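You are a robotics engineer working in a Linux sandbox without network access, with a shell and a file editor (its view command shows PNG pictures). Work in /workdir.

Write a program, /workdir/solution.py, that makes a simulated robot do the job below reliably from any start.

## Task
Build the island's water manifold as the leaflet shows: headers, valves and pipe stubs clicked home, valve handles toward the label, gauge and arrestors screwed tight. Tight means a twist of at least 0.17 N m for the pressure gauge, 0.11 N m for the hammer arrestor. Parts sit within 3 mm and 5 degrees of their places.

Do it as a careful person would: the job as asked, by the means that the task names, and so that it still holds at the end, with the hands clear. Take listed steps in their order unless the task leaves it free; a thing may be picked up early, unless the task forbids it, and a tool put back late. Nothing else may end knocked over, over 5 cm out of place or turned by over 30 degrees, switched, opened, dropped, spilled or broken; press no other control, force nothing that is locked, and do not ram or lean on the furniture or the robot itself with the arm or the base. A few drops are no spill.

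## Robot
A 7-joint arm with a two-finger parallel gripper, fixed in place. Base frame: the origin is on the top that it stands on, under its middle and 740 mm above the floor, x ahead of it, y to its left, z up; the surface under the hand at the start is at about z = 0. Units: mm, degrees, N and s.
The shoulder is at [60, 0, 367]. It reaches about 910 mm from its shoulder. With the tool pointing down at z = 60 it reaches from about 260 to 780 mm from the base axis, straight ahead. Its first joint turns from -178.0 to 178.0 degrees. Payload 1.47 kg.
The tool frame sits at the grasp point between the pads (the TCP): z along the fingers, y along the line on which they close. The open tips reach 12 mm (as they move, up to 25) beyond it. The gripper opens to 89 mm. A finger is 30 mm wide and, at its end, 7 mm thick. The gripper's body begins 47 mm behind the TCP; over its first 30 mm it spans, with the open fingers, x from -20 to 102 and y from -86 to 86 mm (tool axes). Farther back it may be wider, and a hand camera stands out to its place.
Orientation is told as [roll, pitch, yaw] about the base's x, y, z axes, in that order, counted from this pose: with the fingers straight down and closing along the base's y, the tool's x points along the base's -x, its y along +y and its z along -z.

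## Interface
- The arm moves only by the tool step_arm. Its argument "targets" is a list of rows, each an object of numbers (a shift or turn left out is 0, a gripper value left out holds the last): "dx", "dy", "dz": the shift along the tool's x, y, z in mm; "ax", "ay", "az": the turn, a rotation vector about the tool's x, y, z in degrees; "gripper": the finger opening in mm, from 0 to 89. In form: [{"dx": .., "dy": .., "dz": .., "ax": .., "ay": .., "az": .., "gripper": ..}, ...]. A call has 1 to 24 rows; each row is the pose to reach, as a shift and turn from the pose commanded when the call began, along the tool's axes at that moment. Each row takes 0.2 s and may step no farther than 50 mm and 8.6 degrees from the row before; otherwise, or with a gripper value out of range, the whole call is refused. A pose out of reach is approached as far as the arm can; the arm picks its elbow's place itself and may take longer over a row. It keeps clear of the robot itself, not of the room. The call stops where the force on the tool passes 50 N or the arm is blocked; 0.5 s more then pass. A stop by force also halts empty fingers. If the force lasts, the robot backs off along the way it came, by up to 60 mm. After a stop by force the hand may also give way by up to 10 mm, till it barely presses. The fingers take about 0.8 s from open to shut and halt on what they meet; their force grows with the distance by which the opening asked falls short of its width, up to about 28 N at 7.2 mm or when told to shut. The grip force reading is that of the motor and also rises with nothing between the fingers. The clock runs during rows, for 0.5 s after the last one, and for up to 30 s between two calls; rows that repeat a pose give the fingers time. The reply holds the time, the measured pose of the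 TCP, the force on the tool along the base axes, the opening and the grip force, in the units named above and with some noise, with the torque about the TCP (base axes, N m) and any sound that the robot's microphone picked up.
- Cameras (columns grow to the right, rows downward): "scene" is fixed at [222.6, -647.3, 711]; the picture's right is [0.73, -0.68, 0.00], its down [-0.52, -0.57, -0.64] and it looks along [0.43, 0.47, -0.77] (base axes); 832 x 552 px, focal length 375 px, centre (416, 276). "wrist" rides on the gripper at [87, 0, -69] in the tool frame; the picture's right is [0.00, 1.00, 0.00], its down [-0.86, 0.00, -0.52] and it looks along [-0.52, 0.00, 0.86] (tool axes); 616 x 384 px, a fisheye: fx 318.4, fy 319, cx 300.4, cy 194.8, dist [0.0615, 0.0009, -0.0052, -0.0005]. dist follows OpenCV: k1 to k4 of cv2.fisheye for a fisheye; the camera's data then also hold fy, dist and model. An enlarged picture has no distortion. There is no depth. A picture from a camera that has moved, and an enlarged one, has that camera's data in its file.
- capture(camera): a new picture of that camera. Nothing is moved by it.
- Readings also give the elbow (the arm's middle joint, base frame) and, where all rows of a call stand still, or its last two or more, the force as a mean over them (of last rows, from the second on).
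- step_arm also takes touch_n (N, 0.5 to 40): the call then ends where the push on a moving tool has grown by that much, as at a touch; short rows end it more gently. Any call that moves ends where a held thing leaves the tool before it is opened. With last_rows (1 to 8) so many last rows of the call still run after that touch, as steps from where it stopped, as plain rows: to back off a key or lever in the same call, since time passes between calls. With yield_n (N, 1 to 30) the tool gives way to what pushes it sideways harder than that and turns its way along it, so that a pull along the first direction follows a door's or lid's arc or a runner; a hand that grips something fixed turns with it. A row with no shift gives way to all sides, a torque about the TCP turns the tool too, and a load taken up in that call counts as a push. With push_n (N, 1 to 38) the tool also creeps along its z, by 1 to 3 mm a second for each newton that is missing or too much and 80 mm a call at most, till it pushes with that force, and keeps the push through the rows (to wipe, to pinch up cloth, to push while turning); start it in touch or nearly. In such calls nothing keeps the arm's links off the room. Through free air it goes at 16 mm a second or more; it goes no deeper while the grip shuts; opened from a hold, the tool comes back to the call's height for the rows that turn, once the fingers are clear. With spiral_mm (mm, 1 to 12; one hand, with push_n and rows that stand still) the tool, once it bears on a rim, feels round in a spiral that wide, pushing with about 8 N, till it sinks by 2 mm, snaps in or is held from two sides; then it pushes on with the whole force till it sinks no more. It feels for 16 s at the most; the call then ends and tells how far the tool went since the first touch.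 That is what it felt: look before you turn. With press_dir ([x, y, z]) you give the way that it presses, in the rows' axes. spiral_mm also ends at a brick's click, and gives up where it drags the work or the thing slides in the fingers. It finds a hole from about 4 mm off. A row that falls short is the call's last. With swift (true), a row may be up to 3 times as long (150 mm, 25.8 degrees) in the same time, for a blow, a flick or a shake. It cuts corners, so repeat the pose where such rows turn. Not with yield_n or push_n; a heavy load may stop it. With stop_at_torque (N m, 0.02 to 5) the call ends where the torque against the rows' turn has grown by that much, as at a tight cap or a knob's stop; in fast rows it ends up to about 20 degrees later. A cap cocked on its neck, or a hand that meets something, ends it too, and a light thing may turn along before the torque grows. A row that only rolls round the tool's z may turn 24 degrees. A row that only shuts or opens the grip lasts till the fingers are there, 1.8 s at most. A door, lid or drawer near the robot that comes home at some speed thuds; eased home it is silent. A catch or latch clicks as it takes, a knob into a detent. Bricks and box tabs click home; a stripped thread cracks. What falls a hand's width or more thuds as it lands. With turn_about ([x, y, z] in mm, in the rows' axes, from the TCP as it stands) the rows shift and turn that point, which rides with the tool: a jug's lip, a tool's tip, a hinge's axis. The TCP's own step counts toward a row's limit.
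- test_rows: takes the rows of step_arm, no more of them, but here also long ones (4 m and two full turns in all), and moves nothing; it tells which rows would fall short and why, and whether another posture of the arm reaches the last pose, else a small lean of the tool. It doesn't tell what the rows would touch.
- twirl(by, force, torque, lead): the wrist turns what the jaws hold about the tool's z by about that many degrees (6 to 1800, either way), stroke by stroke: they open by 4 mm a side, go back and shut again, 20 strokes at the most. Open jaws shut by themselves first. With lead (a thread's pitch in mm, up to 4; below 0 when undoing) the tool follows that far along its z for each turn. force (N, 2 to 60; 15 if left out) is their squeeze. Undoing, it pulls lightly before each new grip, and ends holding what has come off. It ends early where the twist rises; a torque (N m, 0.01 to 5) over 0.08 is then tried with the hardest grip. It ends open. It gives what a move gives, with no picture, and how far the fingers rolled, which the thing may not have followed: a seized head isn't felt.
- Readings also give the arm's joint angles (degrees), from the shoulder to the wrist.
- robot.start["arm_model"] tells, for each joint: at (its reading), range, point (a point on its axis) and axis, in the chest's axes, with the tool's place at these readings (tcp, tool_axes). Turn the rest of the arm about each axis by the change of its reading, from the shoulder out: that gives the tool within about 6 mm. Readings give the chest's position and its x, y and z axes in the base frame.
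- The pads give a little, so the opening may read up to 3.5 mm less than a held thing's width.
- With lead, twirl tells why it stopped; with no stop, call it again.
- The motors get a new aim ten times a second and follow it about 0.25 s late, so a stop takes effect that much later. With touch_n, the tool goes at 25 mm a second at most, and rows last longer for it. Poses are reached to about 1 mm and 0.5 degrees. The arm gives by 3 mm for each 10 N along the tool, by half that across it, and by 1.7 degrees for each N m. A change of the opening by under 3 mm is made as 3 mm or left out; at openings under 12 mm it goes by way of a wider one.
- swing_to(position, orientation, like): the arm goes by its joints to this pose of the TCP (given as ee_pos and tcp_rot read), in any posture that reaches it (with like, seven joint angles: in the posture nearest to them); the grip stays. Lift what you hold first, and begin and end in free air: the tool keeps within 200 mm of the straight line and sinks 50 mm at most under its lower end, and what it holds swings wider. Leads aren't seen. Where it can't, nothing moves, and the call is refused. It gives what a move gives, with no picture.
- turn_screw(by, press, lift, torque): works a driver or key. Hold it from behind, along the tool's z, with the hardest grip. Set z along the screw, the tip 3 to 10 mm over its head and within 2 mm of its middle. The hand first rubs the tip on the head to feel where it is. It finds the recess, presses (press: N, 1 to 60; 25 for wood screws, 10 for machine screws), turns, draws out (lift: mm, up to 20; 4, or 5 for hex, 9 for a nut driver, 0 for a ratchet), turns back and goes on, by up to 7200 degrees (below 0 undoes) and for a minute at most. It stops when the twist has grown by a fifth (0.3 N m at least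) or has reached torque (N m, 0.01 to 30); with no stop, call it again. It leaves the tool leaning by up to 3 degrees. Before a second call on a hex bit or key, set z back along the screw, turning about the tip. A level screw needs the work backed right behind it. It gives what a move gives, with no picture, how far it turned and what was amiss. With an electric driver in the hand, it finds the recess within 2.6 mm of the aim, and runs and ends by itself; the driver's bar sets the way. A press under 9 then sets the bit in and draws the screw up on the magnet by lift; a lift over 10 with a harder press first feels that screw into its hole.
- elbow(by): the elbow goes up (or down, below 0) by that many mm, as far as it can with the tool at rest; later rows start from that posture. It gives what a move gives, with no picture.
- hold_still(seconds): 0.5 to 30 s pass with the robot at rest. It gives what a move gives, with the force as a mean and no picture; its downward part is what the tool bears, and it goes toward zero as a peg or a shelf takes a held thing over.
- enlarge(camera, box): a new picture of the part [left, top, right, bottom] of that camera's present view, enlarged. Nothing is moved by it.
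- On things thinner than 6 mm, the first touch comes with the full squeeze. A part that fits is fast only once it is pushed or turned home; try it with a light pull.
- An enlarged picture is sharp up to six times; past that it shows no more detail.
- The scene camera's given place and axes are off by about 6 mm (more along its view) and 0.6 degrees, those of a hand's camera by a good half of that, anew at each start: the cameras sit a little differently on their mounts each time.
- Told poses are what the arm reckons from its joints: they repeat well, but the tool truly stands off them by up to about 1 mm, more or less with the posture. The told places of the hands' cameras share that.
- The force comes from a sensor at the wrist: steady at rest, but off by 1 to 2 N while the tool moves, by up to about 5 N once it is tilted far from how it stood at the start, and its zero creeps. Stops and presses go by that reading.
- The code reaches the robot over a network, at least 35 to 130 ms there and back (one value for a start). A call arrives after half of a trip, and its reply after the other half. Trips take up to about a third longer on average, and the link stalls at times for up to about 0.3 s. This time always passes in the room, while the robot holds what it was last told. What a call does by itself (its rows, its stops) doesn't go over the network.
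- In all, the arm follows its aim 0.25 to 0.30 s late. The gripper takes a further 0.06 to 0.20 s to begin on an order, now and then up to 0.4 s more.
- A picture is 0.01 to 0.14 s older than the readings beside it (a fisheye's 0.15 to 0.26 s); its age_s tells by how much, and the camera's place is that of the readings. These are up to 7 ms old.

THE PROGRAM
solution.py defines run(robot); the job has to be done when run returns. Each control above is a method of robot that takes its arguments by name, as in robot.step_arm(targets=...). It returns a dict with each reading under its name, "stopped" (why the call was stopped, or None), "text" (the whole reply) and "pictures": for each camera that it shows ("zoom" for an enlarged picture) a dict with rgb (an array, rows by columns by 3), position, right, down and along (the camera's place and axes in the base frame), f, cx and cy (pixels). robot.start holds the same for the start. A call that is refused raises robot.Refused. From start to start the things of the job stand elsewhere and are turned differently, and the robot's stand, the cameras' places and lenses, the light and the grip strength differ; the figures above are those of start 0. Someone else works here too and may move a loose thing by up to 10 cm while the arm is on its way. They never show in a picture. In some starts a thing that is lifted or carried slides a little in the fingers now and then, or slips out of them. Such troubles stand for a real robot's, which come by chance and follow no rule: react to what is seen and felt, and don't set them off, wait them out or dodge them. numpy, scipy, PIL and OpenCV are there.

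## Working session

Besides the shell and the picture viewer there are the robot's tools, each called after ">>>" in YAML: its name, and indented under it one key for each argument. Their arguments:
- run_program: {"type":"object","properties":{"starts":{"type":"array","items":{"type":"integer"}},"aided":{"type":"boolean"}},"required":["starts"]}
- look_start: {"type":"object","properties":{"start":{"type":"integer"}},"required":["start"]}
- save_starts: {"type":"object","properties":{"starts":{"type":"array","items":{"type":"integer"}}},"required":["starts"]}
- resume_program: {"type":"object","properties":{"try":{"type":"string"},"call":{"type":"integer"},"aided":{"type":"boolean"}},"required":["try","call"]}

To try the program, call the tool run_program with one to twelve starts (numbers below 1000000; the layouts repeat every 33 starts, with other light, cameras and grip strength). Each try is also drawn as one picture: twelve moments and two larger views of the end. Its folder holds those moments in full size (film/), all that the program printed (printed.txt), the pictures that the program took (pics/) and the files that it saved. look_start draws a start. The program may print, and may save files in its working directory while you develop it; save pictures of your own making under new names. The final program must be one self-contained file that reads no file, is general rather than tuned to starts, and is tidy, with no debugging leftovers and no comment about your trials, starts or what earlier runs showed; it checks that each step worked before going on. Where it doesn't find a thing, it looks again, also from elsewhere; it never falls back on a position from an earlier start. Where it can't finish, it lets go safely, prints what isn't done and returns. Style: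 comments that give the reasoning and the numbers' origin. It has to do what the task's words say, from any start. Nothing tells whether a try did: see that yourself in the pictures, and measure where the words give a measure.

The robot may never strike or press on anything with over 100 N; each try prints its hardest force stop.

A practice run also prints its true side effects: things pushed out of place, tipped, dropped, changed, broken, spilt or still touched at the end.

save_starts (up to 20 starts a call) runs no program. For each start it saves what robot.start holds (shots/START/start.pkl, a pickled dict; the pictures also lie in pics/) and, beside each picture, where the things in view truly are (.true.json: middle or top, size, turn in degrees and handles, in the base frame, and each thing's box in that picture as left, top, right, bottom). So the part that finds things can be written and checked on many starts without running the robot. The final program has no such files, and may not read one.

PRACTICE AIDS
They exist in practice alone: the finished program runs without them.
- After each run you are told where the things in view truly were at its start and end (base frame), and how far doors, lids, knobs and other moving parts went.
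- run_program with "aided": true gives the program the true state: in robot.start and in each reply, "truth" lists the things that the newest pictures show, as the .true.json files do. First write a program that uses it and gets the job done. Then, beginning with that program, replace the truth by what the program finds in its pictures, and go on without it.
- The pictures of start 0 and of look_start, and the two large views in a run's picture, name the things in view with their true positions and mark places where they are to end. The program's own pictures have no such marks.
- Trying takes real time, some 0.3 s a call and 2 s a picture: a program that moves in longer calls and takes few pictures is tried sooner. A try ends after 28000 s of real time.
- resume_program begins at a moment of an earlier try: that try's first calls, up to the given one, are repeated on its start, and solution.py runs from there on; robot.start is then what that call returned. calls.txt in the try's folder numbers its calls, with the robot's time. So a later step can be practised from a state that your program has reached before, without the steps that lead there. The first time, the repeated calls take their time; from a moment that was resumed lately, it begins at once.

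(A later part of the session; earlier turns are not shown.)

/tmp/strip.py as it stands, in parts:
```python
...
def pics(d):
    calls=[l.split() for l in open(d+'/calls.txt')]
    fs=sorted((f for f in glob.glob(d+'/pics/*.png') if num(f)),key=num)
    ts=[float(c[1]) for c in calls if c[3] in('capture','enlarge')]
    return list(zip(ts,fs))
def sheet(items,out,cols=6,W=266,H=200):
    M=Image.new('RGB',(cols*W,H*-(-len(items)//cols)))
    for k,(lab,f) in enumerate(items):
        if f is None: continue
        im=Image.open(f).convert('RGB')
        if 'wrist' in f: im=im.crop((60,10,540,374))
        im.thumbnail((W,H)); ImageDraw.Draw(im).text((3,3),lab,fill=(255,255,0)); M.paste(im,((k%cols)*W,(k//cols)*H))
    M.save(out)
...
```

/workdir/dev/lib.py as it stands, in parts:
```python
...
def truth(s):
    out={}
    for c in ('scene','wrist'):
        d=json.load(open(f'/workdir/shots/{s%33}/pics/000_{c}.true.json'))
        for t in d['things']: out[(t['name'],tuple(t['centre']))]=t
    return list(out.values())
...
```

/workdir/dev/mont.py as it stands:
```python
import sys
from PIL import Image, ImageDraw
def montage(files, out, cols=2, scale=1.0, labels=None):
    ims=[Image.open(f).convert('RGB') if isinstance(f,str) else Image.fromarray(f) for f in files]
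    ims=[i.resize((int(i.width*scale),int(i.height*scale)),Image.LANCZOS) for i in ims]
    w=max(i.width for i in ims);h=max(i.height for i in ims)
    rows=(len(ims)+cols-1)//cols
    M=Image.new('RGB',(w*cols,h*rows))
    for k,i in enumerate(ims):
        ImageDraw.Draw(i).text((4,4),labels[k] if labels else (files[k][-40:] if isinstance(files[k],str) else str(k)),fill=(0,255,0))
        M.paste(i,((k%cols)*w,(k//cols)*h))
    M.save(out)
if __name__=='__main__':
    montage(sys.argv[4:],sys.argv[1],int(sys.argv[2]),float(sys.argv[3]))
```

>>> run_program:
  starts: [27751,112909,198437,283099,364289,449968]

```text
start 27751: the program ran to its end; ended at 1989 s after 1302 calls; force stops 0; side effects: none; picture: runs/078_start27751/film.png
truly, at the start (base frame, mm): cold header middle [241.0, 211.0, 31.0], turned 1.0 degrees; hot header middle [226.0, 310.0, 31.0], turned -12.0 degrees; hammer arrestor middle [205.0, 468.0, 12.0], turned 165.0 degrees; hammer arrestor middle [429.0, 398.0, 12.0], turned -20.0 degrees; pressure gauge middle [443.0, 463.0, 26.0], turned 114.0 degrees; blue valve middle [234.0, -593.0, 13.0], turned 54.0 degrees; blue valve middle [496.0, -524.0, 13.0], turned 147.0 degrees; blue valve middle [419.0, -146.0, 13.0], turned -153.0 degrees; red valve middle [176.0, -487.0, 13.0], turned 7.0 degrees; red valve middle [410.0, -383.0, 13.0], turned -51.0 degrees; blue pipe stub middle [106.0, -334.0, 48.0], turned -95.0 degrees; blue pipe stub middle [206.0, -342.0, 48.0], turned -95.0 degrees; blue pipe stub middle [306.0, -350.0, 48.0], turned -95.0 degrees; red pipe stub middle [156.0, -338.0, 48.0], turned -95.0 degrees; red pipe stub middle [256.0, -346.0, 48.0], turned -95.0 degrees; pipe holder middle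 [206.0, -342.0, 15.0], turned -95.0 degrees
truly, at the end (base frame, mm): cold header middle [215.0, -54.0, 52.0], turned -90.0 degrees; hot header middle [315.0, -90.0, 52.0], turned -90.0 degrees; hammer arrestor middle [315.0, -7.0, 109.0], turned -85.0 degrees; hammer arrestor middle [215.0, -7.0, 109.0], turned 75.0 degrees; pressure gauge middle [215.0, 63.0, 86.0], turned 158.0 degrees; blue valve middle [207.0, -65.0, 93.0], turned -88.0 degrees; blue valve middle [208.0, -185.0, 93.0], turned -88.0 degrees; blue valve middle [207.0, -125.0, 93.0], turned -89.0 degrees; red valve middle [307.0, -125.0, 93.0], turned -90.0 degrees; red valve middle [308.0, -185.0, 93.0], turned -91.0 degrees; blue pipe stub middle [215.0, -125.0, 143.0], turned -35.0 degrees; blue pipe stub middle [215.0, -185.0, 143.0], turned -47.0 degrees; blue pipe stub middle [215.0, -65.0, 143.0], turned -145.0 degrees; red pipe stub middle [315.0, -125.0, 143.0], turned -41.0 degrees; red pipe stub middle [315.0, -185.0, 143.0], turned 105.0 degrees; manifold leaflet middle [574.0, -70.0, 133.0], turned -90.0 degrees
The manifold is built.

start 112909: the program ran to its end; ended at 1828 s after 1171 calls; force stops 0; side effects: none; picture: runs/078_start112909/film.png
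truly, at the start (base frame, mm): cold header middle [232.0, 283.0, 31.0], turned 13.0 degrees; hot header middle [277.0, 402.0, 31.0], turned 2.0 degrees; hammer arrestor middle [464.0, 430.0, 12.0], turned 96.0 degrees; hammer arrestor middle [480.0, 364.0, 13.0], turned -67.0 degrees; pressure gauge middle [151.0, 487.0, 26.0], turned 12.0 degrees; blue valve middle [301.0, -161.0, 13.0], turned -83.0 degrees; blue valve middle [569.0, -238.0, 13.0], turned -64.0 degrees; blue valve middle [300.0, -497.0, 13.0], turned -38.0 degrees; red valve middle [148.0, -179.0, 13.0], turned -175.0 degrees; red valve middle [408.0, -476.0, 13.0], turned 115.0 degrees; blue pipe stub middle [231.0, -382.0, 48.0], turned -86.0 degrees; blue pipe stub middle [331.0, -375.0, 48.0], turned -86.0 degrees; blue pipe stub middle [430.0, -368.0, 48.0], turned -86.0 degrees; red pipe stub middle [281.0, -379.0, 48.0], turned -86.0 degrees; red pipe stub middle [380.0, -371.0, 48.0], turned -86.0 degrees; pipe holder middle [331.0, -375.0, 15.0], turned -86.0 degrees
truly, at the end (base frame, mm): cold header middle [215.0, 46.0, 52.0], turned -90.0 degrees; hot header middle [315.0, 10.0, 52.0], turned -90.0 degrees; hammer arrestor middle [315.0, 93.0, 109.0], turned 24.0 degrees; hammer arrestor middle [215.0, 93.0, 109.0], turned 17.0 degrees; pressure gauge middle [215.0, 163.0, 86.0], turned 57.0 degrees; blue valve middle [207.0, 35.0, 93.0], turned -89.0 degrees; blue valve middle [207.0, -85.0, 93.0], turned -89.0 degrees; blue valve middle [207.0, -25.0, 93.0], turned -89.0 degrees; red valve middle [307.0, -85.0, 93.0], turned -90.0 degrees; red valve middle [307.0, -25.0, 93.0], turned -88.0 degrees; blue pipe stub middle [215.0, -85.0, 143.0], turned 19.0 degrees; blue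 pipe stub middle [215.0, -25.0, 143.0], turned 23.0 degrees; blue pipe stub middle [215.0, 35.0, 143.0], turned -91.0 degrees; red pipe stub middle [315.0, -25.0, 143.0], turned -100.0 degrees; red pipe stub middle [315.0, -85.0, 143.0], turned -146.0 degrees; manifold leaflet middle [567.0, 38.0, 133.0], turned -94.0 degrees
The manifold is built.

start 198437: the program ran to its end; ended at 2341 s after 1476 calls; force stops 0; side effects: none; picture: runs/078_start198437/film.png
truly, at the start (base frame, mm): cold header middle [278.0, 105.0, 31.0], turned -2.0 degrees; hot header middle [274.0, 175.0, 31.0], turned 4.0 degrees; hammer arrestor middle [435.0, 311.0, 13.0], turned -78.0 degrees; hammer arrestor middle [366.0, 358.0, 13.0], turned 9.0 degrees; pressure gauge middle [215.0, 352.0, 26.0], turned 104.0 degrees; blue valve middle [103.0, -321.0, 13.0], turned 108.0 degrees; blue valve middle [390.0, -286.0, 13.0], turned 170.0 degrees; blue valve middle [188.0, -429.0, 13.0], turned 20.0 degrees; red valve middle [86.0, -484.0, 13.0], turned 113.0 degrees; red valve middle [389.0, -395.0, 13.0], turned 132.0 degrees; blue pipe stub middle [228.0, -579.0, 48.0], turned -98.0 degrees; blue pipe stub middle [327.0, -593.0, 48.0], turned -98.0 degrees; blue pipe stub middle [426.0, -608.0, 48.0], turned -98.0 degrees; red pipe stub middle [277.0, -586.0, 48.0], turned -98.0 degrees; red pipe stub middle [376.0, -600.0, 48.0], turned -98.0 degrees; pipe holder middle [327.0, -593.0, 15.0], turned -98.0 degrees
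truly, at the end (base frame, mm): cold header middle [215.0, -154.0, 52.0], turned -90.0 degrees; hot header middle [315.0, -190.0, 52.0], turned -90.0 degrees; hammer arrestor middle [315.0, -107.0, 109.0], turned -99.0 degrees; hammer arrestor middle [215.0, -107.0, 109.0], turned -55.0 degrees; pressure gauge middle [215.0, -37.0, 86.0], turned -22.0 degrees; blue valve middle [207.0, -165.0, 93.0], turned -89.0 degrees; blue valve middle [207.0, -285.0, 93.0], turned -91.0 degrees; blue valve middle [207.0, -225.0, 93.0], turned -91.0 degrees; red valve middle [307.0, -285.0, 93.0], turned -88.0 degrees; red valve middle [307.0, -225.0, 93.0], turned -89.0 degrees; blue pipe stub middle [215.0, -165.0, 143.0], turned 160.0 degrees; blue pipe stub middle [215.0, -285.0, 143.0], turned 22.0 degrees; blue pipe stub middle [215.0, -225.0, 143.0], turned 118.0 degrees; red pipe stub middle [315.0, -225.0, 143.0], turned 22.0 degrees; red pipe stub middle [315.0, -285.0, 143.0], turned 172.0 degrees; manifold leaflet middle [560.0, -92.0, 133.0], turned -93.0 degrees
The manifold is built.

start 283099: the program ran to its end; ended at 2019 s after 1263 calls; force stops 1, the hardest at 50 N; side effects: none; picture: runs/078_start283099/film.png
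truly, at the start (base frame, mm): cold header middle [264.0, 251.0, 31.0], turned 2.0 degrees; hot header middle [511.0, 337.0, 20.0], turned 178.0 degrees; hammer arrestor middle [242.0, 436.0, 13.0], turned 32.0 degrees; hammer arrestor middle [168.0, 516.0, 13.0], turned 9.0 degrees; pressure gauge middle [417.0, 541.0, 26.0], turned 61.0 degrees; blue valve middle [583.0, -206.0, 13.0], turned -104.0 degrees; blue valve middle [172.0, -243.0, 13.0], turned -47.0 degrees; blue valve middle [400.0, -3.0, 13.0], turned -174.0 degrees; red valve middle [513.0, -414.0, 13.0], turned 132.0 degrees; red valve middle [364.0, -480.0, 13.0], turned 44.0 degrees; blue pipe stub middle [225.0, -346.0, 48.0], turned -97.0 degrees; blue pipe stub middle [324.0, -359.0, 48.0], turned -97.0 degrees; blue pipe stub middle [423.0, -372.0, 48.0], turned -97.0 degrees; red pipe stub middle [274.0, -353.0, 48.0], turned -97.0 degrees; red pipe stub middle [374.0, -365.0, 48.0], turned -97.0 degrees; pipe holder middle [324.0, -359.0, 15.0], turned -97.0 degrees
truly, at the end (base frame, mm): cold header middle [215.0, 46.0, 52.0], turned -90.0 degrees; hot header middle [315.0, 10.0, 52.0], turned -90.0 degrees; hammer arrestor middle [315.0, 93.0, 109.0], turned -43.0 degrees; hammer arrestor middle [215.0, 93.0, 109.0], turned 22.0 degrees; pressure gauge middle [215.0, 163.0, 86.0], turned -123.0 degrees; blue valve middle [207.0, 35.0, 93.0], turned -90.0 degrees; blue valve middle [207.0, -85.0, 93.0], turned -90.0 degrees; blue valve middle [207.0, -25.0, 93.0], turned -92.0 degrees; red valve middle [307.0, -25.0, 93.0], turned -89.0 degrees; red valve middle [307.0, -85.0, 93.0], turned -91.0 degrees; blue pipe stub middle [214.0, -85.0, 143.0], turned -22.0 degrees; blue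 pipe stub middle [214.0, -25.0, 143.0], turned -13.0 degrees; blue pipe stub middle [215.0, 35.0, 143.0], turned -130.0 degrees; red pipe stub middle [315.0, -85.0, 143.0], turned -67.0 degrees; red pipe stub middle [315.0, -25.0, 143.0], turned 28.0 degrees; manifold leaflet middle [557.0, 57.0, 133.0], turned -84.0 degrees
truly, parts that move: battery charger battery release key turns from 0 (shut) to 12 (open) degrees: -0 at the start, -0 to -0 on the way, -0 at the end
The manifold is built.

start 364289: the program ran to its end; ended at 1854 s after 1197 calls; force stops 0; side effects: none; picture: runs/078_start364289/film.png
truly, at the start (base frame, mm): cold header middle [258.0, 241.0, 31.0], turned 0.0 degrees; hot header middle [201.0, 374.0, 31.0], turned 14.0 degrees; hammer arrestor middle [404.0, 282.0, 13.0], turned -141.0 degrees; hammer arrestor middle [469.0, 514.0, 13.0], turned -95.0 degrees; pressure gauge middle [250.0, 549.0, 26.0], turned 127.0 degrees; blue valve middle [417.0, -168.0, 13.0], turned 42.0 degrees; blue valve middle [55.0, -231.0, 13.0], turned -93.0 degrees; blue valve middle [250.0, -210.0, 13.0], turned -168.0 degrees; red valve middle [94.0, -323.0, 13.0], turned 120.0 degrees; red valve middle [423.0, -53.0, 13.0], turned 1.0 degrees; blue pipe stub middle [244.0, -367.0, 48.0], turned -95.0 degrees; blue pipe stub middle [343.0, -376.0, 48.0], turned -95.0 degrees; blue pipe stub middle [443.0, -385.0, 48.0], turned -95.0 degrees; red pipe stub middle [294.0, -371.0, 48.0], turned -95.0 degrees; red pipe stub middle [393.0, -381.0, 48.0], turned -95.0 degrees; manifold leaflet middle [576.0, 22.0, 133.0], turned -90.0 degrees
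truly, at the end (base frame, mm): cold header middle [215.0, 46.0, 52.0], turned -90.0 degrees; hot header middle [315.0, 10.0, 52.0], turned -90.0 degrees; hammer arrestor middle [215.0, 93.0, 109.0], turned 4.0 degrees; hammer arrestor middle [315.0, 93.0, 109.0], turned 61.0 degrees; pressure gauge middle [215.0, 163.0, 86.0], turned -43.0 degrees; blue valve middle [207.0, -85.0, 93.0], turned -88.0 degrees; blue valve middle [207.0, 35.0, 93.0], turned -89.0 degrees; blue valve middle [207.0, -25.0, 93.0], turned -90.0 degrees; red valve middle [307.0, -25.0, 93.0], turned -90.0 degrees; red valve middle [308.0, -85.0, 93.0], turned -90.0 degrees; blue pipe stub middle [214.0, -85.0, 143.0], turned 11.0 degrees; blue pipe stub middle [215.0, -25.0, 143.0], turned 19.0 degrees; blue pipe stub middle [215.0, 35.0, 143.0], turned -119.0 degrees; red pipe stub middle [315.0, -25.0, 143.0], turned -105.0 degrees; red pipe stub middle [315.0, -85.0, 143.0], turned -140.0 degrees; manifold leaflet middle [576.0, 22.0, 133.0], turned -90.0 degrees
The manifold is built.

start 449968: the program ran to its end; ended at 2106 s after 1387 calls; force stops 2, the hardest at 50 N; side effects: none; picture: runs/078_start449968/film.png
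truly, at the start (base frame, mm): cold header middle [322.0, 150.0, 31.0], turned 1.0 degrees; hot header middle [237.0, 220.0, 31.0], turned -6.0 degrees; hammer arrestor middle [260.0, 405.0, 13.0], turned -170.0 degrees; hammer arrestor middle [498.0, 320.0, 12.0], turned -80.0 degrees; pressure gauge middle [150.0, 336.0, 26.0], turned -101.0 degrees; blue valve middle [373.0, -616.0, 13.0], turned 34.0 degrees; blue valve middle [270.0, -384.0, 13.0], turned -118.0 degrees; blue valve middle [183.0, -422.0, 13.0], turned -95.0 degrees; red valve middle [524.0, -448.0, 13.0], turned -20.0 degrees; red valve middle [388.0, -386.0, 13.0], turned 97.0 degrees; blue pipe stub middle [156.0, -512.0, 48.0], turned -93.0 degrees; blue pipe stub middle [256.0, -517.0, 48.0], turned -93.0 degrees; blue pipe stub middle [356.0, -521.0, 48.0], turned -93.0 degrees; red pipe stub middle [206.0, -514.0, 48.0], turned -93.0 degrees; red pipe stub middle [306.0, -519.0, 48.0], turned -93.0 degrees; manifold leaflet middle [574.0, -120.0, 133.0], turned -90.0 degrees
truly, at the end (base frame, mm): cold header middle [215.0, -104.0, 52.0], turned -90.0 degrees; hot header middle [315.0, -140.0, 52.0], turned -90.0 degrees; hammer arrestor middle [315.0, -57.0, 109.0], turned -29.0 degrees; hammer arrestor middle [215.0, -57.0, 109.0], turned 45.0 degrees; pressure gauge middle [215.0, 13.0, 86.0], turned 25.0 degrees; blue valve middle [208.0, -235.0, 93.0], turned -89.0 degrees; blue valve middle [207.0, -115.0, 93.0], turned -91.0 degrees; blue valve middle [207.0, -175.0, 93.0], turned -90.0 degrees; red valve middle [307.0, -235.0, 93.0], turned -91.0 degrees; red valve middle [307.0, -175.0, 93.0], turned -90.0 degrees; blue pipe stub middle [215.0, -175.0, 143.0], turned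 -165.0 degrees; blue pipe stub middle [216.0, -235.0, 143.0], turned -50.0 degrees; blue pipe stub middle [215.0, -115.0, 143.0], turned 178.0 degrees; red pipe stub middle [315.0, -235.0, 143.0], turned 150.0 degrees; red pipe stub middle [315.0, -175.0, 143.0], turned 75.0 degrees; manifold leaflet middle [574.0, -120.0, 133.0], turned -90.0 degrees
The manifold is built.
```

```bash
cd /workdir; python3 - <<'E'
from PIL import Image, ImageDraw
import glob
fs=[f'runs/078_start{s}/film.png' for s in (27751,112909,198437,283099,364289,449968)]
M=Image.new('RGB',(1920,800))
for k,f in enumerate(fs):
    im=Image.open(f).convert('RGB').crop((640,600,1280,1000)); ImageDraw.Draw(im).text((5,5),f,fill=(0,255,0)); M.paste(im,(k%3*640,k//3*400))
M.save('/tmp/ends.png')
E
python3 dev/ev.py 078; cat dev/ev.py dev/strip.py; dev/py -c "
from lib import *
for s in (27751,112909,198437,283099,364289,449968): print(s,[ (t['centre'],t.get('turn')) for t in truth(s) if 'leaflet' in t['name']])"
```

```text
078_start112909 
078_start198437 
     469.5 294 380 wsshEsssssswwwshCswwwwhEsssssswwshC
     1111.7 724 380 swwwwwwwhEsssssswwsswshEwhEwwwhEwhC
078_start27751 
     921.1 607 380 sssshssssshsssssssswwwwshCswhEswshC
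078_start283099 
078_start364289 
078_start449968 
     356.5 227 380 sssswwshEwhEwwhCswwwwhEsssssswwwshC
     1386.8 947 380 sswwwshEwhEwhCswwwwhEsssssswsswwshC
     1656.9 1130 380 hCswwwwwhEsssssswwswshEwhEwwwhEwwhC
import glob,json,re,os,sys
import numpy as np
num=lambda f:int(os.path.basename(f).split('_')[0])
for d in sorted(glob.glob('runs/'+sys.argv[1]+'_*')):
    calls=[l.split() for l in open(d+'/calls.txt')]
    pics=sorted((f for f in glob.glob(d+'/pics/*.json') if 'true' not in f and num(f)),key=num)
    idx=[i for i,c in enumerate(calls) if c[3] in('capture','enlarge')]
    out=[];last=-99
    for k,(i,f) in enumerate(zip(idx,pics)):
        j=json.load(open(f)); t=float(calls[i][1])
        if calls[i][3]!='capture' or t<100 or i>len(calls)-3: continue
        dist=j['position'][2]/-j['along'][2]
        if 372<dist<388:
            if t-last>40: out.append((t,num(f),round(dist),''.join({'step_arm':'s','swing_to':'w','hold_still':'h','capture':'C','enlarge':'E'}.get(c[3],'?') for c in calls[max(0,i-34):i+1])))
            last=t
    log=[l.strip()[8:] for l in open(d+'/log.txt') if 'SETBACK' in l] if os.path.exists(d+'/log.txt') else ''
    print(d[5:],log)
    for o in out: print('    ',*o)
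import sys,glob,os
from PIL import Image, ImageDraw
num=lambda f:int(os.path.basename(f).split('_')[0])
def pics(d):
    calls=[l.split() for l in open(d+'/calls.txt')]
    fs=sorted((f for f in glob.glob(d+'/pics/*.png') if num(f)),key=num)
    ts=[float(c[1]) for c in calls if c[3] in('capture','enlarge')]
    return list(zip(ts,fs))
def sheet(items,out,cols=6,W=266,H=200):
    M=Image.new('RGB',(cols*W,H*-(-len(items)//cols)))
    for k,(lab,f) in enumerate(items):
        if f is None: continue
        im=Image.open(f).convert('RGB')
        if 'wrist' in f: im=im.crop((60,10,540,374))
        im.thumbnail((W,H)); ImageDraw.Draw(im).text((3,3),lab,fill=(255,255,0)); M.paste(im,((k%cols)*W,(k//cols)*H))
    M.save(out)
if __name__=='__main__':
    d,a,b=sys.argv[1],float(sys.argv[2]),float(sys.argv[3])
    sheet([(f'{t:.0f}',f) for t,f in pics(d) if a<=t<=b][:42],'/tmp/s.png')
27751 [([574.0, -70.0, 133.0], None)]
112909 [([567.0, 38.0, 133.0], None)]
198437 []
283099 [([557.0, 57.0, 133.0], None)]
364289 [([576.0, 22.0, 133.0], None)]
449968 [([574.0, -120.0, 133.0], None)]
```

View /tmp/ends.png

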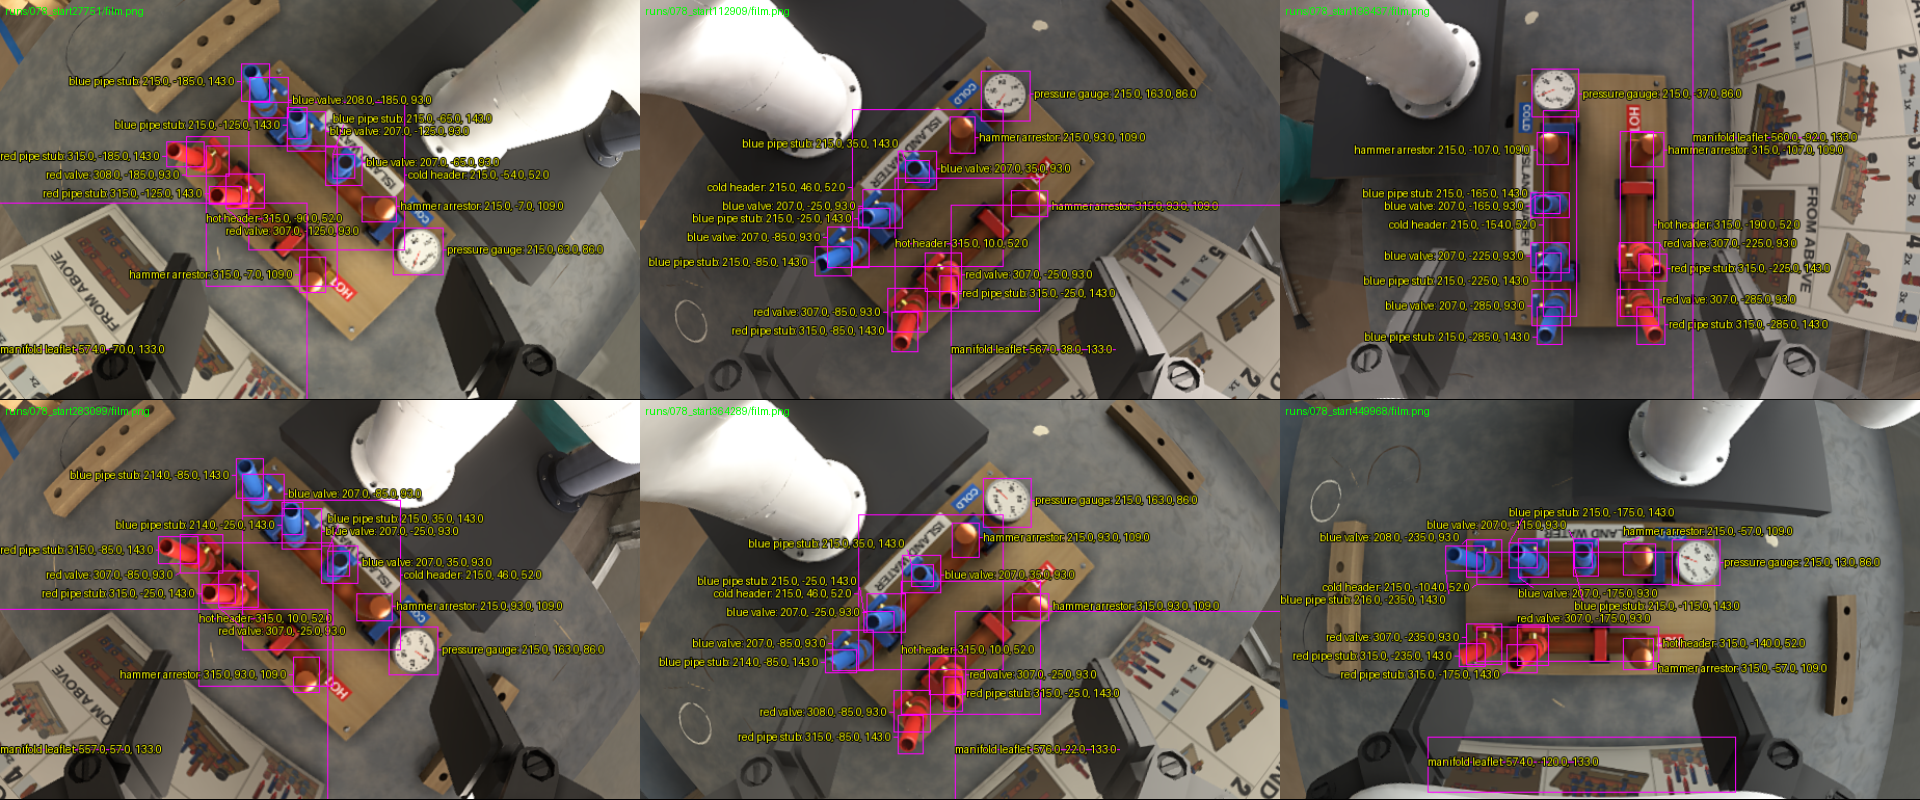

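```bash
cd /workdir && cat > dev/events.py <<'E'
import sys
from strip import *
items=[]
for a in sys.argv[2:]:
    s,t=a.split(':'); t=float(t); P=pics(glob.glob(f'/workdir/runs/{sys.argv[1]}_start{s}')[0]); k=min(range(len(P)),key=lambda i:abs(P[i][0]-t))
    items+=[(f'{s} {P[i][0]:.0f}',P[i][1]) for i in range(k-5,k+3)]
sheet(items,'/tmp/s.png',8,240,182)
E
dev/py dev/events.py 078 198437:469.5 198437:1111.7 27751:921.1 449968:356.5 449968:1386.8 449968:1656.9
```

```text
(no output)
```

View /tmp/s.png

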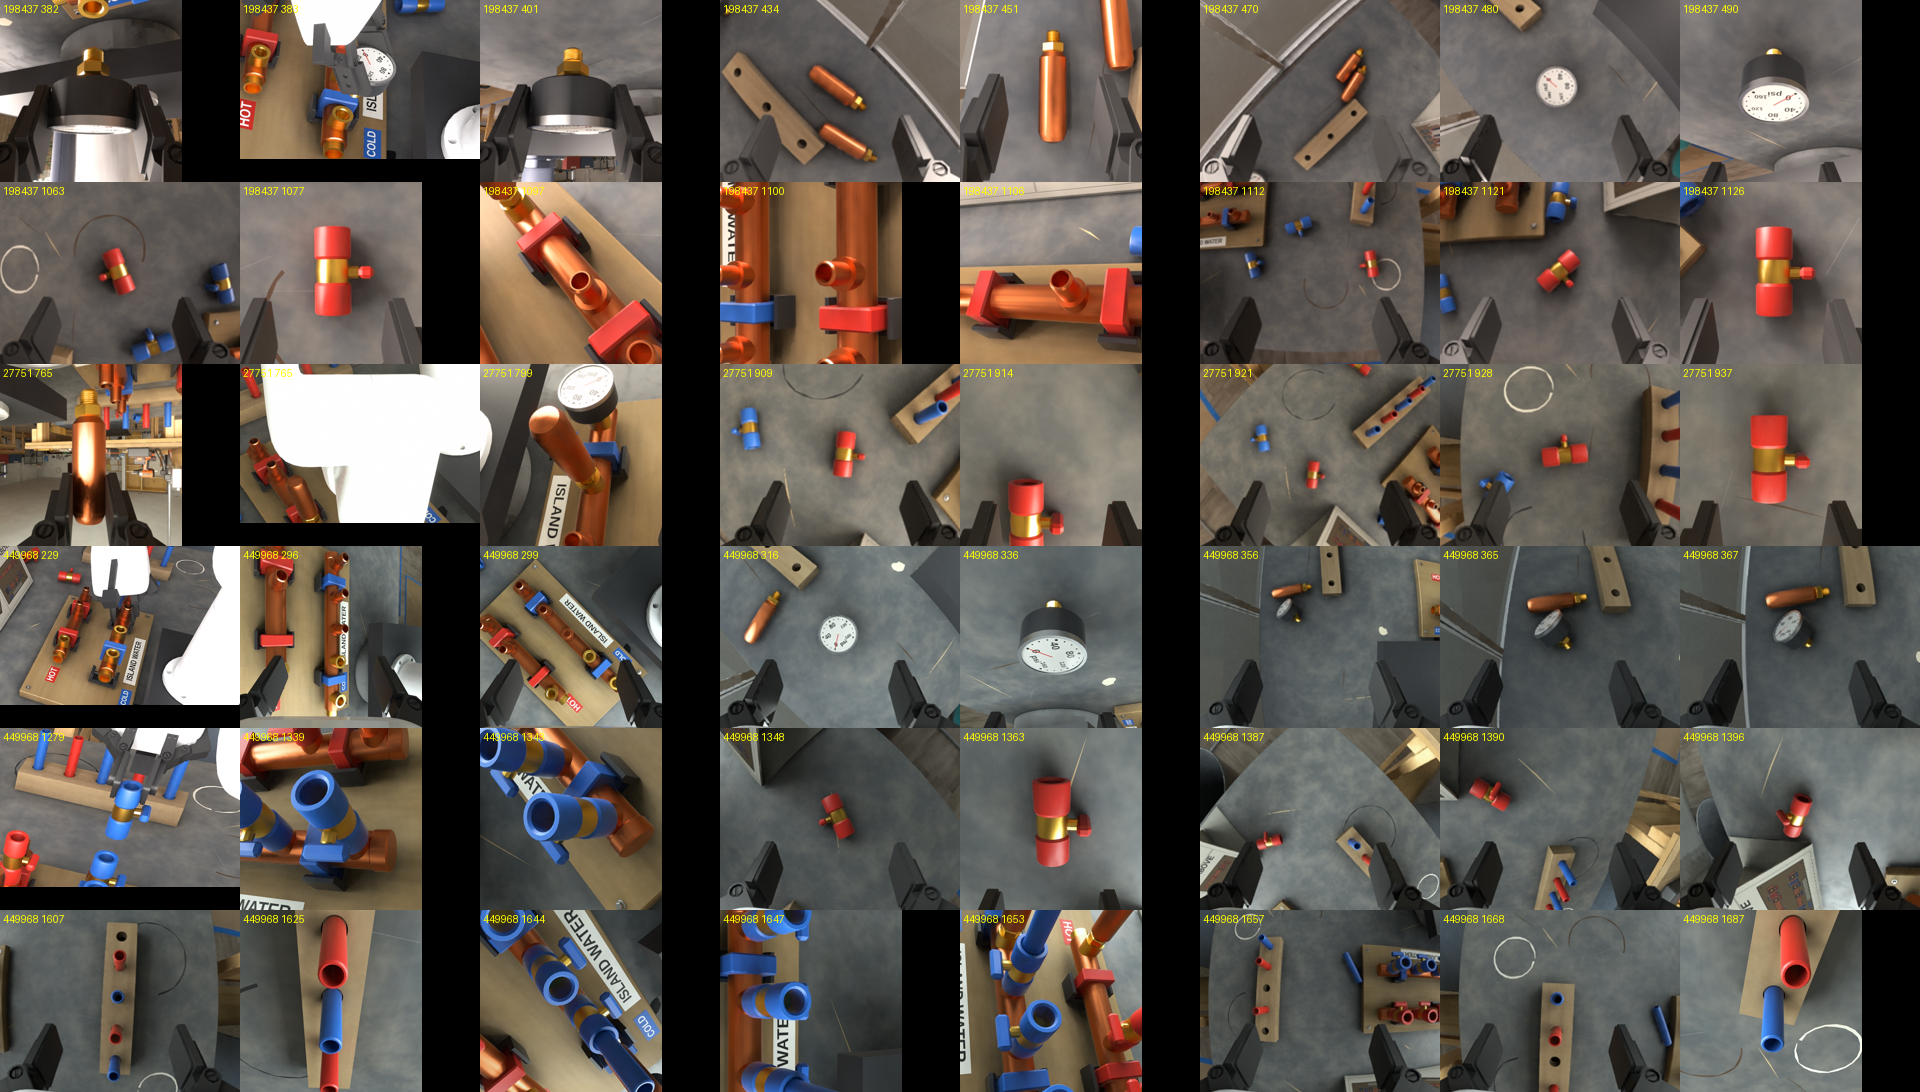

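```bash
cd /workdir; md5sum solution.py dev/final_v5.py
```

```text
36d14554ee93a725a995e3e78531b0b1  solution.py
36d14554ee93a725a995e3e78531b0b1  dev/final_v5.py
```

>>> run_program:
  starts: [531871,613177,697516,779747,861293,944659]

```text
start 531871: the program ran to its end; ended at 2099 s after 1312 calls; force stops 0; side effects: none; picture: runs/079_start531871/film.png
truly, at the start (base frame, mm): cold header middle [302.0, 179.0, 31.0], turned -4.0 degrees; hot header middle [546.0, 292.0, 20.0], turned 102.0 degrees; hammer arrestor middle [431.0, 82.0, 12.0], turned 143.0 degrees; hammer arrestor middle [379.0, 265.0, 13.0], turned -109.0 degrees; pressure gauge middle [333.0, 448.0, 26.0], turned -106.0 degrees; blue valve middle [270.0, -277.0, 13.0], turned 71.0 degrees; blue valve middle [128.0, -246.0, 13.0], turned -88.0 degrees; blue valve middle [211.0, -577.0, 13.0], turned 145.0 degrees; red valve middle [409.0, -212.0, 13.0], turned -162.0 degrees; red valve middle [535.0, -544.0, 13.0], turned 160.0 degrees; blue pipe stub middle [245.0, -454.0, 48.0], turned -93.0 degrees; blue pipe stub middle [345.0, -459.0, 48.0], turned -93.0 degrees; blue pipe stub middle [445.0, -464.0, 48.0], turned -93.0 degrees; red pipe stub middle [295.0, -456.0, 48.0], turned -93.0 degrees; red pipe stub middle [395.0, -461.0, 48.0], turned -93.0 degrees; pipe holder middle [345.0, -459.0, 15.0], turned -93.0 degrees
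truly, at the end (base frame, mm): cold header middle [215.0, -54.0, 52.0], turned -90.0 degrees; hot header middle [315.0, -90.0, 52.0], turned -90.0 degrees; hammer arrestor middle [315.0, -7.0, 109.0], turned -31.0 degrees; hammer arrestor middle [215.0, -7.0, 109.0], turned 19.0 degrees; pressure gauge middle [215.0, 63.0, 86.0], turned 131.0 degrees; blue valve middle [207.0, -125.0, 93.0], turned -90.0 degrees; blue valve middle [207.0, -185.0, 93.0], turned -88.0 degrees; blue valve middle [207.0, -65.0, 93.0], turned -90.0 degrees; red valve middle [307.0, -125.0, 93.0], turned -89.0 degrees; red valve middle [307.0, -185.0, 93.0], turned -90.0 degrees; blue pipe stub middle [215.0, -185.0, 143.0], turned -141.0 degrees; blue pipe stub middle [215.0, -125.0, 143.0], turned -18.0 degrees; blue pipe stub middle [215.0, -65.0, 143.0], turned -173.0 degrees; red pipe stub middle [315.0, -125.0, 143.0], turned -130.0 degrees; red pipe stub middle [315.0, -185.0, 143.0], turned 2.0 degrees; manifold leaflet middle [574.0, -70.0, 133.0], turned -90.0 degrees
truly, parts that move: battery charger battery release key turns from 0 (shut) to 12 (open) degrees: -0 at the start, -0 to -0 on the way, -0 at the end
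The manifold is built.

start 613177: the program ran to its end; ended at 2859 s after 1765 calls; force stops 0; side effects: none; picture: runs/079_start613177/film.png
truly, at the start (base frame, mm): cold header middle [389.0, 77.0, 31.0], turned -1.0 degrees; hot header middle [222.0, 165.0, 31.0], turned 5.0 degrees; hammer arrestor middle [264.0, 342.0, 13.0], turned -61.0 degrees; hammer arrestor middle [487.0, 171.0, 13.0], turned -98.0 degrees; pressure gauge middle [331.0, 328.0, 26.0], turned 63.0 degrees; blue valve middle [391.0, -506.0, 13.0], turned -82.0 degrees; blue valve middle [333.0, -376.0, 13.0], turned -149.0 degrees; blue valve middle [616.0, -478.0, 13.0], turned 151.0 degrees; red valve middle [422.0, -323.0, 13.0], turned -75.0 degrees; red valve middle [527.0, -565.0, 13.0], turned 101.0 degrees; blue pipe stub middle [114.0, -624.0, 48.0], turned -78.0 degrees; blue pipe stub middle [212.0, -604.0, 48.0], turned -78.0 degrees; blue pipe stub middle [310.0, -584.0, 48.0], turned -78.0 degrees; red pipe stub middle [163.0, -614.0, 48.0], turned -78.0 degrees; red pipe stub middle [261.0, -594.0, 48.0], turned -78.0 degrees; manifold leaflet middle [574.0, -170.0, 133.0], turned -90.0 degrees
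truly, at the end (base frame, mm): cold header middle [215.0, -154.0, 52.0], turned -90.0 degrees; hot header middle [315.0, -190.0, 52.0], turned -90.0 degrees; hammer arrestor middle [315.0, -107.0, 109.0], turned -42.0 degrees; hammer arrestor middle [215.0, -107.0, 109.0], turned -47.0 degrees; pressure gauge middle [215.0, -37.0, 86.0], turned 13.0 degrees; blue valve middle [207.0, -225.0, 93.0], turned -89.0 degrees; blue valve middle [207.0, -165.0, 93.0], turned -88.0 degrees; blue valve middle [205.0, -281.0, 105.0], turned -57.0 degrees; red valve middle [307.0, -285.0, 93.0], turned -90.0 degrees; red valve middle [307.0, -225.0, 93.0], turned -89.0 degrees; blue pipe stub middle [114.0, -624.0, 48.0], turned -78.0 degrees; blue pipe stub middle [215.0, -225.0, 143.0], turned 68.0 degrees; blue pipe stub middle [215.0, -165.0, 143.0], turned 156.0 degrees; red pipe stub middle [315.0, -285.0, 143.0], turned -61.0 degrees; red pipe stub middle [315.0, -225.0, 143.0], turned 68.0 degrees; manifold leaflet middle [574.0, -170.0, 133.0], turned -90.0 degrees
truly, parts that move: battery charger battery release key turns from 0 (shut) to 12 (open) degrees: -0 at the start, -0 to -0 on the way, -0 at the end
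Not done: one blue valve (something is no longer where it was).
Not done: one blue stub (the work has not come that far).

start 697516: the program ran to its end; ended at 2103 s after 1371 calls; force stops 0; side effects: none; picture: runs/079_start697516/film.png
truly, at the start (base frame, mm): cold header middle [281.0, 64.0, 31.0], turned 4.0 degrees; hot header middle [264.0, 168.0, 31.0], turned 4.0 degrees; hammer arrestor middle [322.0, 306.0, 13.0], turned -94.0 degrees; hammer arrestor middle [206.0, 349.0, 13.0], turned -94.0 degrees; pressure gauge middle [470.0, 261.0, 26.0], turned 119.0 degrees; blue valve middle [593.0, -448.0, 13.0], turned -102.0 degrees; blue valve middle [237.0, -602.0, 13.0], turned -144.0 degrees; blue valve middle [184.0, -367.0, 13.0], turned -76.0 degrees; red valve middle [404.0, -325.0, 13.0], turned 145.0 degrees; red valve middle [406.0, -205.0, 13.0], turned 131.0 degrees; blue pipe stub middle [210.0, -522.0, 48.0], turned -88.0 degrees; blue pipe stub middle [310.0, -518.0, 48.0], turned -88.0 degrees; blue pipe stub middle [409.0, -514.0, 48.0], turned -88.0 degrees; red pipe stub middle [260.0, -520.0, 48.0], turned -88.0 degrees; red pipe stub middle [359.0, -516.0, 48.0], turned -88.0 degrees; manifold leaflet middle [579.0, -174.0, 133.0], turned -91.0 degrees
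truly, at the end (base frame, mm): cold header middle [215.0, -154.0, 52.0], turned -90.0 degrees; hot header middle [315.0, -190.0, 52.0], turned -90.0 degrees; hammer arrestor middle [315.0, -107.0, 109.0], turned -127.0 degrees; hammer arrestor middle [215.0, -107.0, 109.0], turned -141.0 degrees; pressure gauge middle [215.0, -37.0, 86.0], turned 138.0 degrees; blue valve middle [207.0, -285.0, 93.0], turned -89.0 degrees; blue valve middle [207.0, -225.0, 93.0], turned -91.0 degrees; blue valve middle [207.0, -165.0, 93.0], turned -89.0 degrees; red valve middle [307.0, -225.0, 93.0], turned -91.0 degrees; red valve middle [307.0, -285.0, 93.0], turned -90.0 degrees; blue pipe stub middle [215.0, -165.0, 143.0], turned 47.0 degrees; blue pipe stub middle [215.0, -286.0, 143.0], turned 85.0 degrees; blue pipe stub middle [215.0, -225.0, 143.0], turned 132.0 degrees; red pipe stub middle [315.0, -285.0, 143.0], turned 61.0 degrees; red pipe stub middle [315.0, -225.0, 143.0], turned -36.0 degrees; manifold leaflet middle [579.0, -174.0, 133.0], turned -91.0 degrees
The manifold is built.

start 779747: the program ran to its end; ended at 1941 s after 1233 calls; force stops 0; side effects: none; picture: runs/079_start779747/film.png
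truly, at the start (base frame, mm): cold header middle [278.0, 29.0, 31.0], turned 8.0 degrees; hot header middle [235.0, 135.0, 31.0], turned -3.0 degrees; hammer arrestor middle [517.0, 135.0, 13.0], turned 41.0 degrees; hammer arrestor middle [399.0, 275.0, 13.0], turned -19.0 degrees; pressure gauge middle [174.0, 292.0, 26.0], turned 2.0 degrees; blue valve middle [330.0, -431.0, 13.0], turned -115.0 degrees; blue valve middle [408.0, -337.0, 13.0], turned -20.0 degrees; blue valve middle [124.0, -355.0, 13.0], turned 161.0 degrees; red valve middle [462.0, -531.0, 13.0], turned 73.0 degrees; red valve middle [300.0, -739.0, 13.0], turned -6.0 degrees; blue pipe stub middle [254.0, -616.0, 48.0], turned -86.0 degrees; blue pipe stub middle [353.0, -609.0, 48.0], turned -86.0 degrees; blue pipe stub middle [453.0, -602.0, 48.0], turned -86.0 degrees; red pipe stub middle [303.0, -613.0, 48.0], turned -86.0 degrees; red pipe stub middle [403.0, -606.0, 48.0], turned -86.0 degrees; manifold leaflet middle [561.0, -246.0, 133.0], turned -92.0 degrees
truly, at the end (base frame, mm): cold header middle [215.0, -204.0, 52.0], turned -90.0 degrees; hot header middle [315.0, -240.0, 52.0], turned -90.0 degrees; hammer arrestor middle [215.0, -157.0, 109.0], turned 74.0 degrees; hammer arrestor middle [315.0, -157.0, 109.0], turned 40.0 degrees; pressure gauge middle [215.0, -87.0, 86.0], turned -91.0 degrees; blue valve middle [207.0, -215.0, 93.0], turned -89.0 degrees; blue valve middle [207.0, -335.0, 93.0], turned -91.0 degrees; blue valve middle [207.0, -275.0, 93.0], turned -90.0 degrees; red valve middle [307.0, -275.0, 93.0], turned -90.0 degrees; red valve middle [307.0, -335.0, 93.0], turned -90.0 degrees; blue pipe stub middle [215.0, -275.0, 143.0], turned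 45.0 degrees; blue pipe stub middle [215.0, -335.0, 143.0], turned 75.0 degrees; blue pipe stub middle [215.0, -215.0, 143.0], turned 68.0 degrees; red pipe stub middle [315.0, -275.0, 143.0], turned -160.0 degrees; red pipe stub middle [315.0, -335.0, 143.0], turned 171.0 degrees; manifold leaflet middle [561.0, -246.0, 133.0], turned -92.0 degrees
The manifold is built.

start 861293: the program ran to its end; ended at 2008 s after 1293 calls; force stops 0; side effects: none; picture: runs/079_start861293/film.png
truly, at the start (base frame, mm): cold header middle [352.0, 97.0, 31.0], turned -2.0 degrees; hot header middle [257.0, 187.0, 31.0], turned 5.0 degrees; hammer arrestor middle [441.0, 283.0, 13.0], turned 175.0 degrees; hammer arrestor middle [148.0, 343.0, 13.0], turned -178.0 degrees; pressure gauge middle [453.0, 208.0, 26.0], turned 2.0 degrees; blue valve middle [613.0, -440.0, 13.0], turned -122.0 degrees; blue valve middle [310.0, -659.0, 13.0], turned 141.0 degrees; blue valve middle [101.0, -368.0, 13.0], turned -4.0 degrees; red valve middle [396.0, -308.0, 13.0], turned 33.0 degrees; red valve middle [482.0, -544.0, 13.0], turned -19.0 degrees; blue pipe stub middle [190.0, -533.0, 48.0], turned -81.0 degrees; blue pipe stub middle [289.0, -518.0, 48.0], turned -81.0 degrees; blue pipe stub middle [388.0, -503.0, 48.0], turned -81.0 degrees; red pipe stub middle [239.0, -525.0, 48.0], turned -81.0 degrees; red pipe stub middle [338.0, -511.0, 48.0], turned -81.0 degrees; pipe holder middle [289.0, -518.0, 15.0], turned -81.0 degrees
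truly, at the end (base frame, mm): cold header middle [215.0, -154.0, 52.0], turned -90.0 degrees; hot header middle [315.0, -190.0, 52.0], turned -90.0 degrees; hammer arrestor middle [315.0, -107.0, 109.0], turned -52.0 degrees; hammer arrestor middle [215.0, -107.0, 109.0], turned 171.0 degrees; pressure gauge middle [215.0, -37.0, 86.0], turned -119.0 degrees; blue valve middle [207.0, -285.0, 93.0], turned -90.0 degrees; blue valve middle [207.0, -225.0, 93.0], turned -91.0 degrees; blue valve middle [207.0, -165.0, 93.0], turned -91.0 degrees; red valve middle [307.0, -285.0, 93.0], turned -91.0 degrees; red valve middle [307.0, -225.0, 93.0], turned -90.0 degrees; blue pipe stub middle [215.0, -165.0, 143.0], turned 45.0 degrees; blue pipe stub middle [215.0, -285.0, 143.0], turned -79.0 degrees; blue pipe stub middle [215.0, -225.0, 143.0], turned -176.0 degrees; red pipe stub middle [315.0, -225.0, 143.0], turned -132.0 degrees; red pipe stub middle [315.0, -285.0, 143.0], turned -35.0 degrees; manifold leaflet middle [553.0, -169.0, 133.0], turned -89.0 degrees
The manifold is built.

start 944659: the program ran to its end; ended at 1994 s after 1275 calls; force stops 0; side effects: none; picture: runs/079_start944659/film.png
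truly, at the start (base frame, mm): cold header middle [264.0, 206.0, 31.0], turned 5.0 degrees; hot header middle [281.0, 291.0, 31.0], turned -5.0 degrees; hammer arrestor middle [425.0, 334.0, 13.0], turned -109.0 degrees; hammer arrestor middle [396.0, 95.0, 13.0], turned 77.0 degrees; pressure gauge middle [315.0, 505.0, 26.0], turned -64.0 degrees; blue valve middle [136.0, -546.0, 13.0], turned -15.0 degrees; blue valve middle [350.0, -398.0, 13.0], turned -126.0 degrees; blue valve middle [86.0, -259.0, 13.0], turned 20.0 degrees; red valve middle [419.0, -90.0, 13.0], turned 31.0 degrees; red valve middle [460.0, -393.0, 13.0], turned -175.0 degrees; blue pipe stub middle [220.0, -475.0, 48.0], turned -90.0 degrees; blue pipe stub middle [320.0, -475.0, 48.0], turned -90.0 degrees; blue pipe stub middle [420.0, -475.0, 48.0], turned -90.0 degrees; red pipe stub middle [270.0, -475.0, 48.0], turned -90.0 degrees; red pipe stub middle [370.0, -475.0, 48.0], turned -90.0 degrees; manifold leaflet middle [577.0, -112.0, 133.0], turned -90.0 degrees
truly, at the end (base frame, mm): cold header middle [215.0, -54.0, 52.0], turned -90.0 degrees; hot header middle [315.0, -90.0, 52.0], turned -90.0 degrees; hammer arrestor middle [315.0, -7.0, 109.0], turned -65.0 degrees; hammer arrestor middle [215.0, -7.0, 109.0], turned -55.0 degrees; pressure gauge middle [215.0, 63.0, 86.0], turned -23.0 degrees; blue valve middle [207.0, -65.0, 93.0], turned -88.0 degrees; blue valve middle [207.0, -185.0, 93.0], turned -91.0 degrees; blue valve middle [207.0, -125.0, 93.0], turned -93.0 degrees; red valve middle [307.0, -125.0, 93.0], turned -89.0 degrees; red valve middle [307.0, -185.0, 93.0], turned -91.0 degrees; blue pipe stub middle [215.0, -185.0, 143.0], turned 30.0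 degrees; blue pipe stub middle [215.0, -64.0, 144.0], turned -18.0 degrees; blue pipe stub middle [215.0, -125.0, 143.0], turned -161.0 degrees; red pipe stub middle [315.0, -125.0, 143.0], turned -122.0 degrees; red pipe stub middle [315.0, -185.0, 143.0], turned -107.0 degrees; manifold leaflet middle [577.0, -112.0, 133.0], turned -90.0 degrees
truly, parts that move: battery charger battery release key turns from 0 (shut) to 12 (open) degrees: -0 at the start, -0 to -0 on the way, -0 at the end
The manifold is built.
```

```bash
cd /workdir; python3 dev/ev.py 079; dev/py -c "
from strip import *
P=pics('runs/079_start613177'); print(len(P)); print([round(t) for t,f in P])
Q=[(f'{t:.0f}',f) for t,f in P if 1200<t<2000][:48]
sheet(Q,'/tmp/s.png',8,240,182)"
```

```text
079_start531871 
     116.8 65 380 hCwhCwwwwhEwwwwhEwwwwwhEwwhEwwhCwhC
079_start613177 
     967.8 666 380 hCswwwwwhEsssssswsswshEwhEwwwhEwwhC
     1057.9 729 380 swwwwwshEssssswwshCwhCswhEwhEwhEwhC
     1422.0 987 380 shEhEEshsssssssswwshEwhEwwwwwhEwwhC
     1502.2 1026 379 whCwwwhCwhCwhCwhCwwhCswhEwhEwwhEwhC
     1588.2 1069 380 wwhCwhCwhCwwwhCwhCswwhEwwhEwwwhEwhC
     1684.6 1133 380 CwwhCwhCwhCwwhCwwhCswwhEwwwhEwhEwhC
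     1781.8 1194 380 whCwwhCwhCwhCwhCwwwhCswhEwhEwhEwwhC
     1884.2 1258 380 whCwhCwhCwwwwhCwwwhCswwhEwhEwwhEwhC
     1968.8 1299 380 CwwhCwhCwhCwwhCwwhCswhEwwhEwwwhEwhC
     2049.7 1341 380 wwwhCwhCwhCwwhCwhCswwhEwwwhEwwhEwhC
     2111.2 1373 380 EwhCwhCwhCwwwhCwhCwhCwwwhCwwwhCswhC
     2203.3 1420 380 CwhCwwhCswwwwwwhEsssssswwwwwwsswshC
079_start697516 
     122.9 73 380 wwhEwwwhEwwwwwhEwwhEwwhCswwhEswwshC
079_start779747 
     539.6 349 380 shsssssssswwwshCswwwwwwhEsssssswshC
079_start861293 
079_start944659 
255
[7, 9, 9, 9, 13, 19, 23, 26, 30, 68, 74, 83, 88, 107, 114, 142, 144, 144, 211, 216, 224, 235, 256, 257, 257, 292, 295, 312, 334, 350, 352, 352, 386, 483, 498, 520, 521, 521, 552, 648, 654, 676, 677, 677, 707, 806, 816, 838, 839, 839, 914, 918, 931, 951, 955, 962, 968, 975, 981, 986, 988, 999, 1022, 1036, 1039, 1046, 1049, 1054, 1058, 1064, 1068, 1087, 1088, 1088, 1159, 1199, 1206, 1209, 1214, 1234, 1235, 1235, 1302, 1334, 1345, 1353, 1377, 1378, 1378, 1402, 1405, 1415, 1422, 1428, 1446, 1462, 1468, 1472, 1477, 1481, 1488, 1491, 1497, 1502, 1505, 1515, 1537, 1548, 1552, 1560, 1563, 1572, 1577, 1583, 1588, 1593, 1596, 1603, 1608, 1613, 1619, 1622, 1626, 1638, 1647, 1651, 1657, 1661, 1670, 1676, 1680, 1685, 1690, 1693, 1699, 1704, 1708, 1714, 1717, 1720, 1733, 1745, 1748, 1755, 1762, 1768, 1772, 1776, 1782, 1786, 1789, 1796, 1799, 1806, 1812, 1816, 1819, 1832, 1842, 1846, 1857, 1862, 1871, 1874, 1879, 1884, 1888, 1901, 1922, 1930, 1934, 1940, 1946, 1953, 1957, 1964, 1969, 1972, 1985, 2000, 2011, 2015, 2021, 2024, 2033, 2040, 2045, 2050, 2053, 2062, 2078, 2088, 2091, 2100, 2104, 2111, 2114, 2121, 2139, 2149, 2152, 2158, 2174, 2203, 2207, 2210, 2216, 2236, 2238, 2238, 2279, 2282, 2314, 2321, 2342, 2370, 2390, 2391, 2391, 2422, 2451, 2454, 2472, 2496, 2517, 2518,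 2518, 2580, 2608, 2610, 2630, 2657, 2675, 2676, 2677, 2711, 2716, 2725, 2739, 2757, 2758, 2758, 2786, 2788, 2791, 2808, 2814, 2818, 2820, 2828, 2833, 2847, 2849, 2852, 2859]
```

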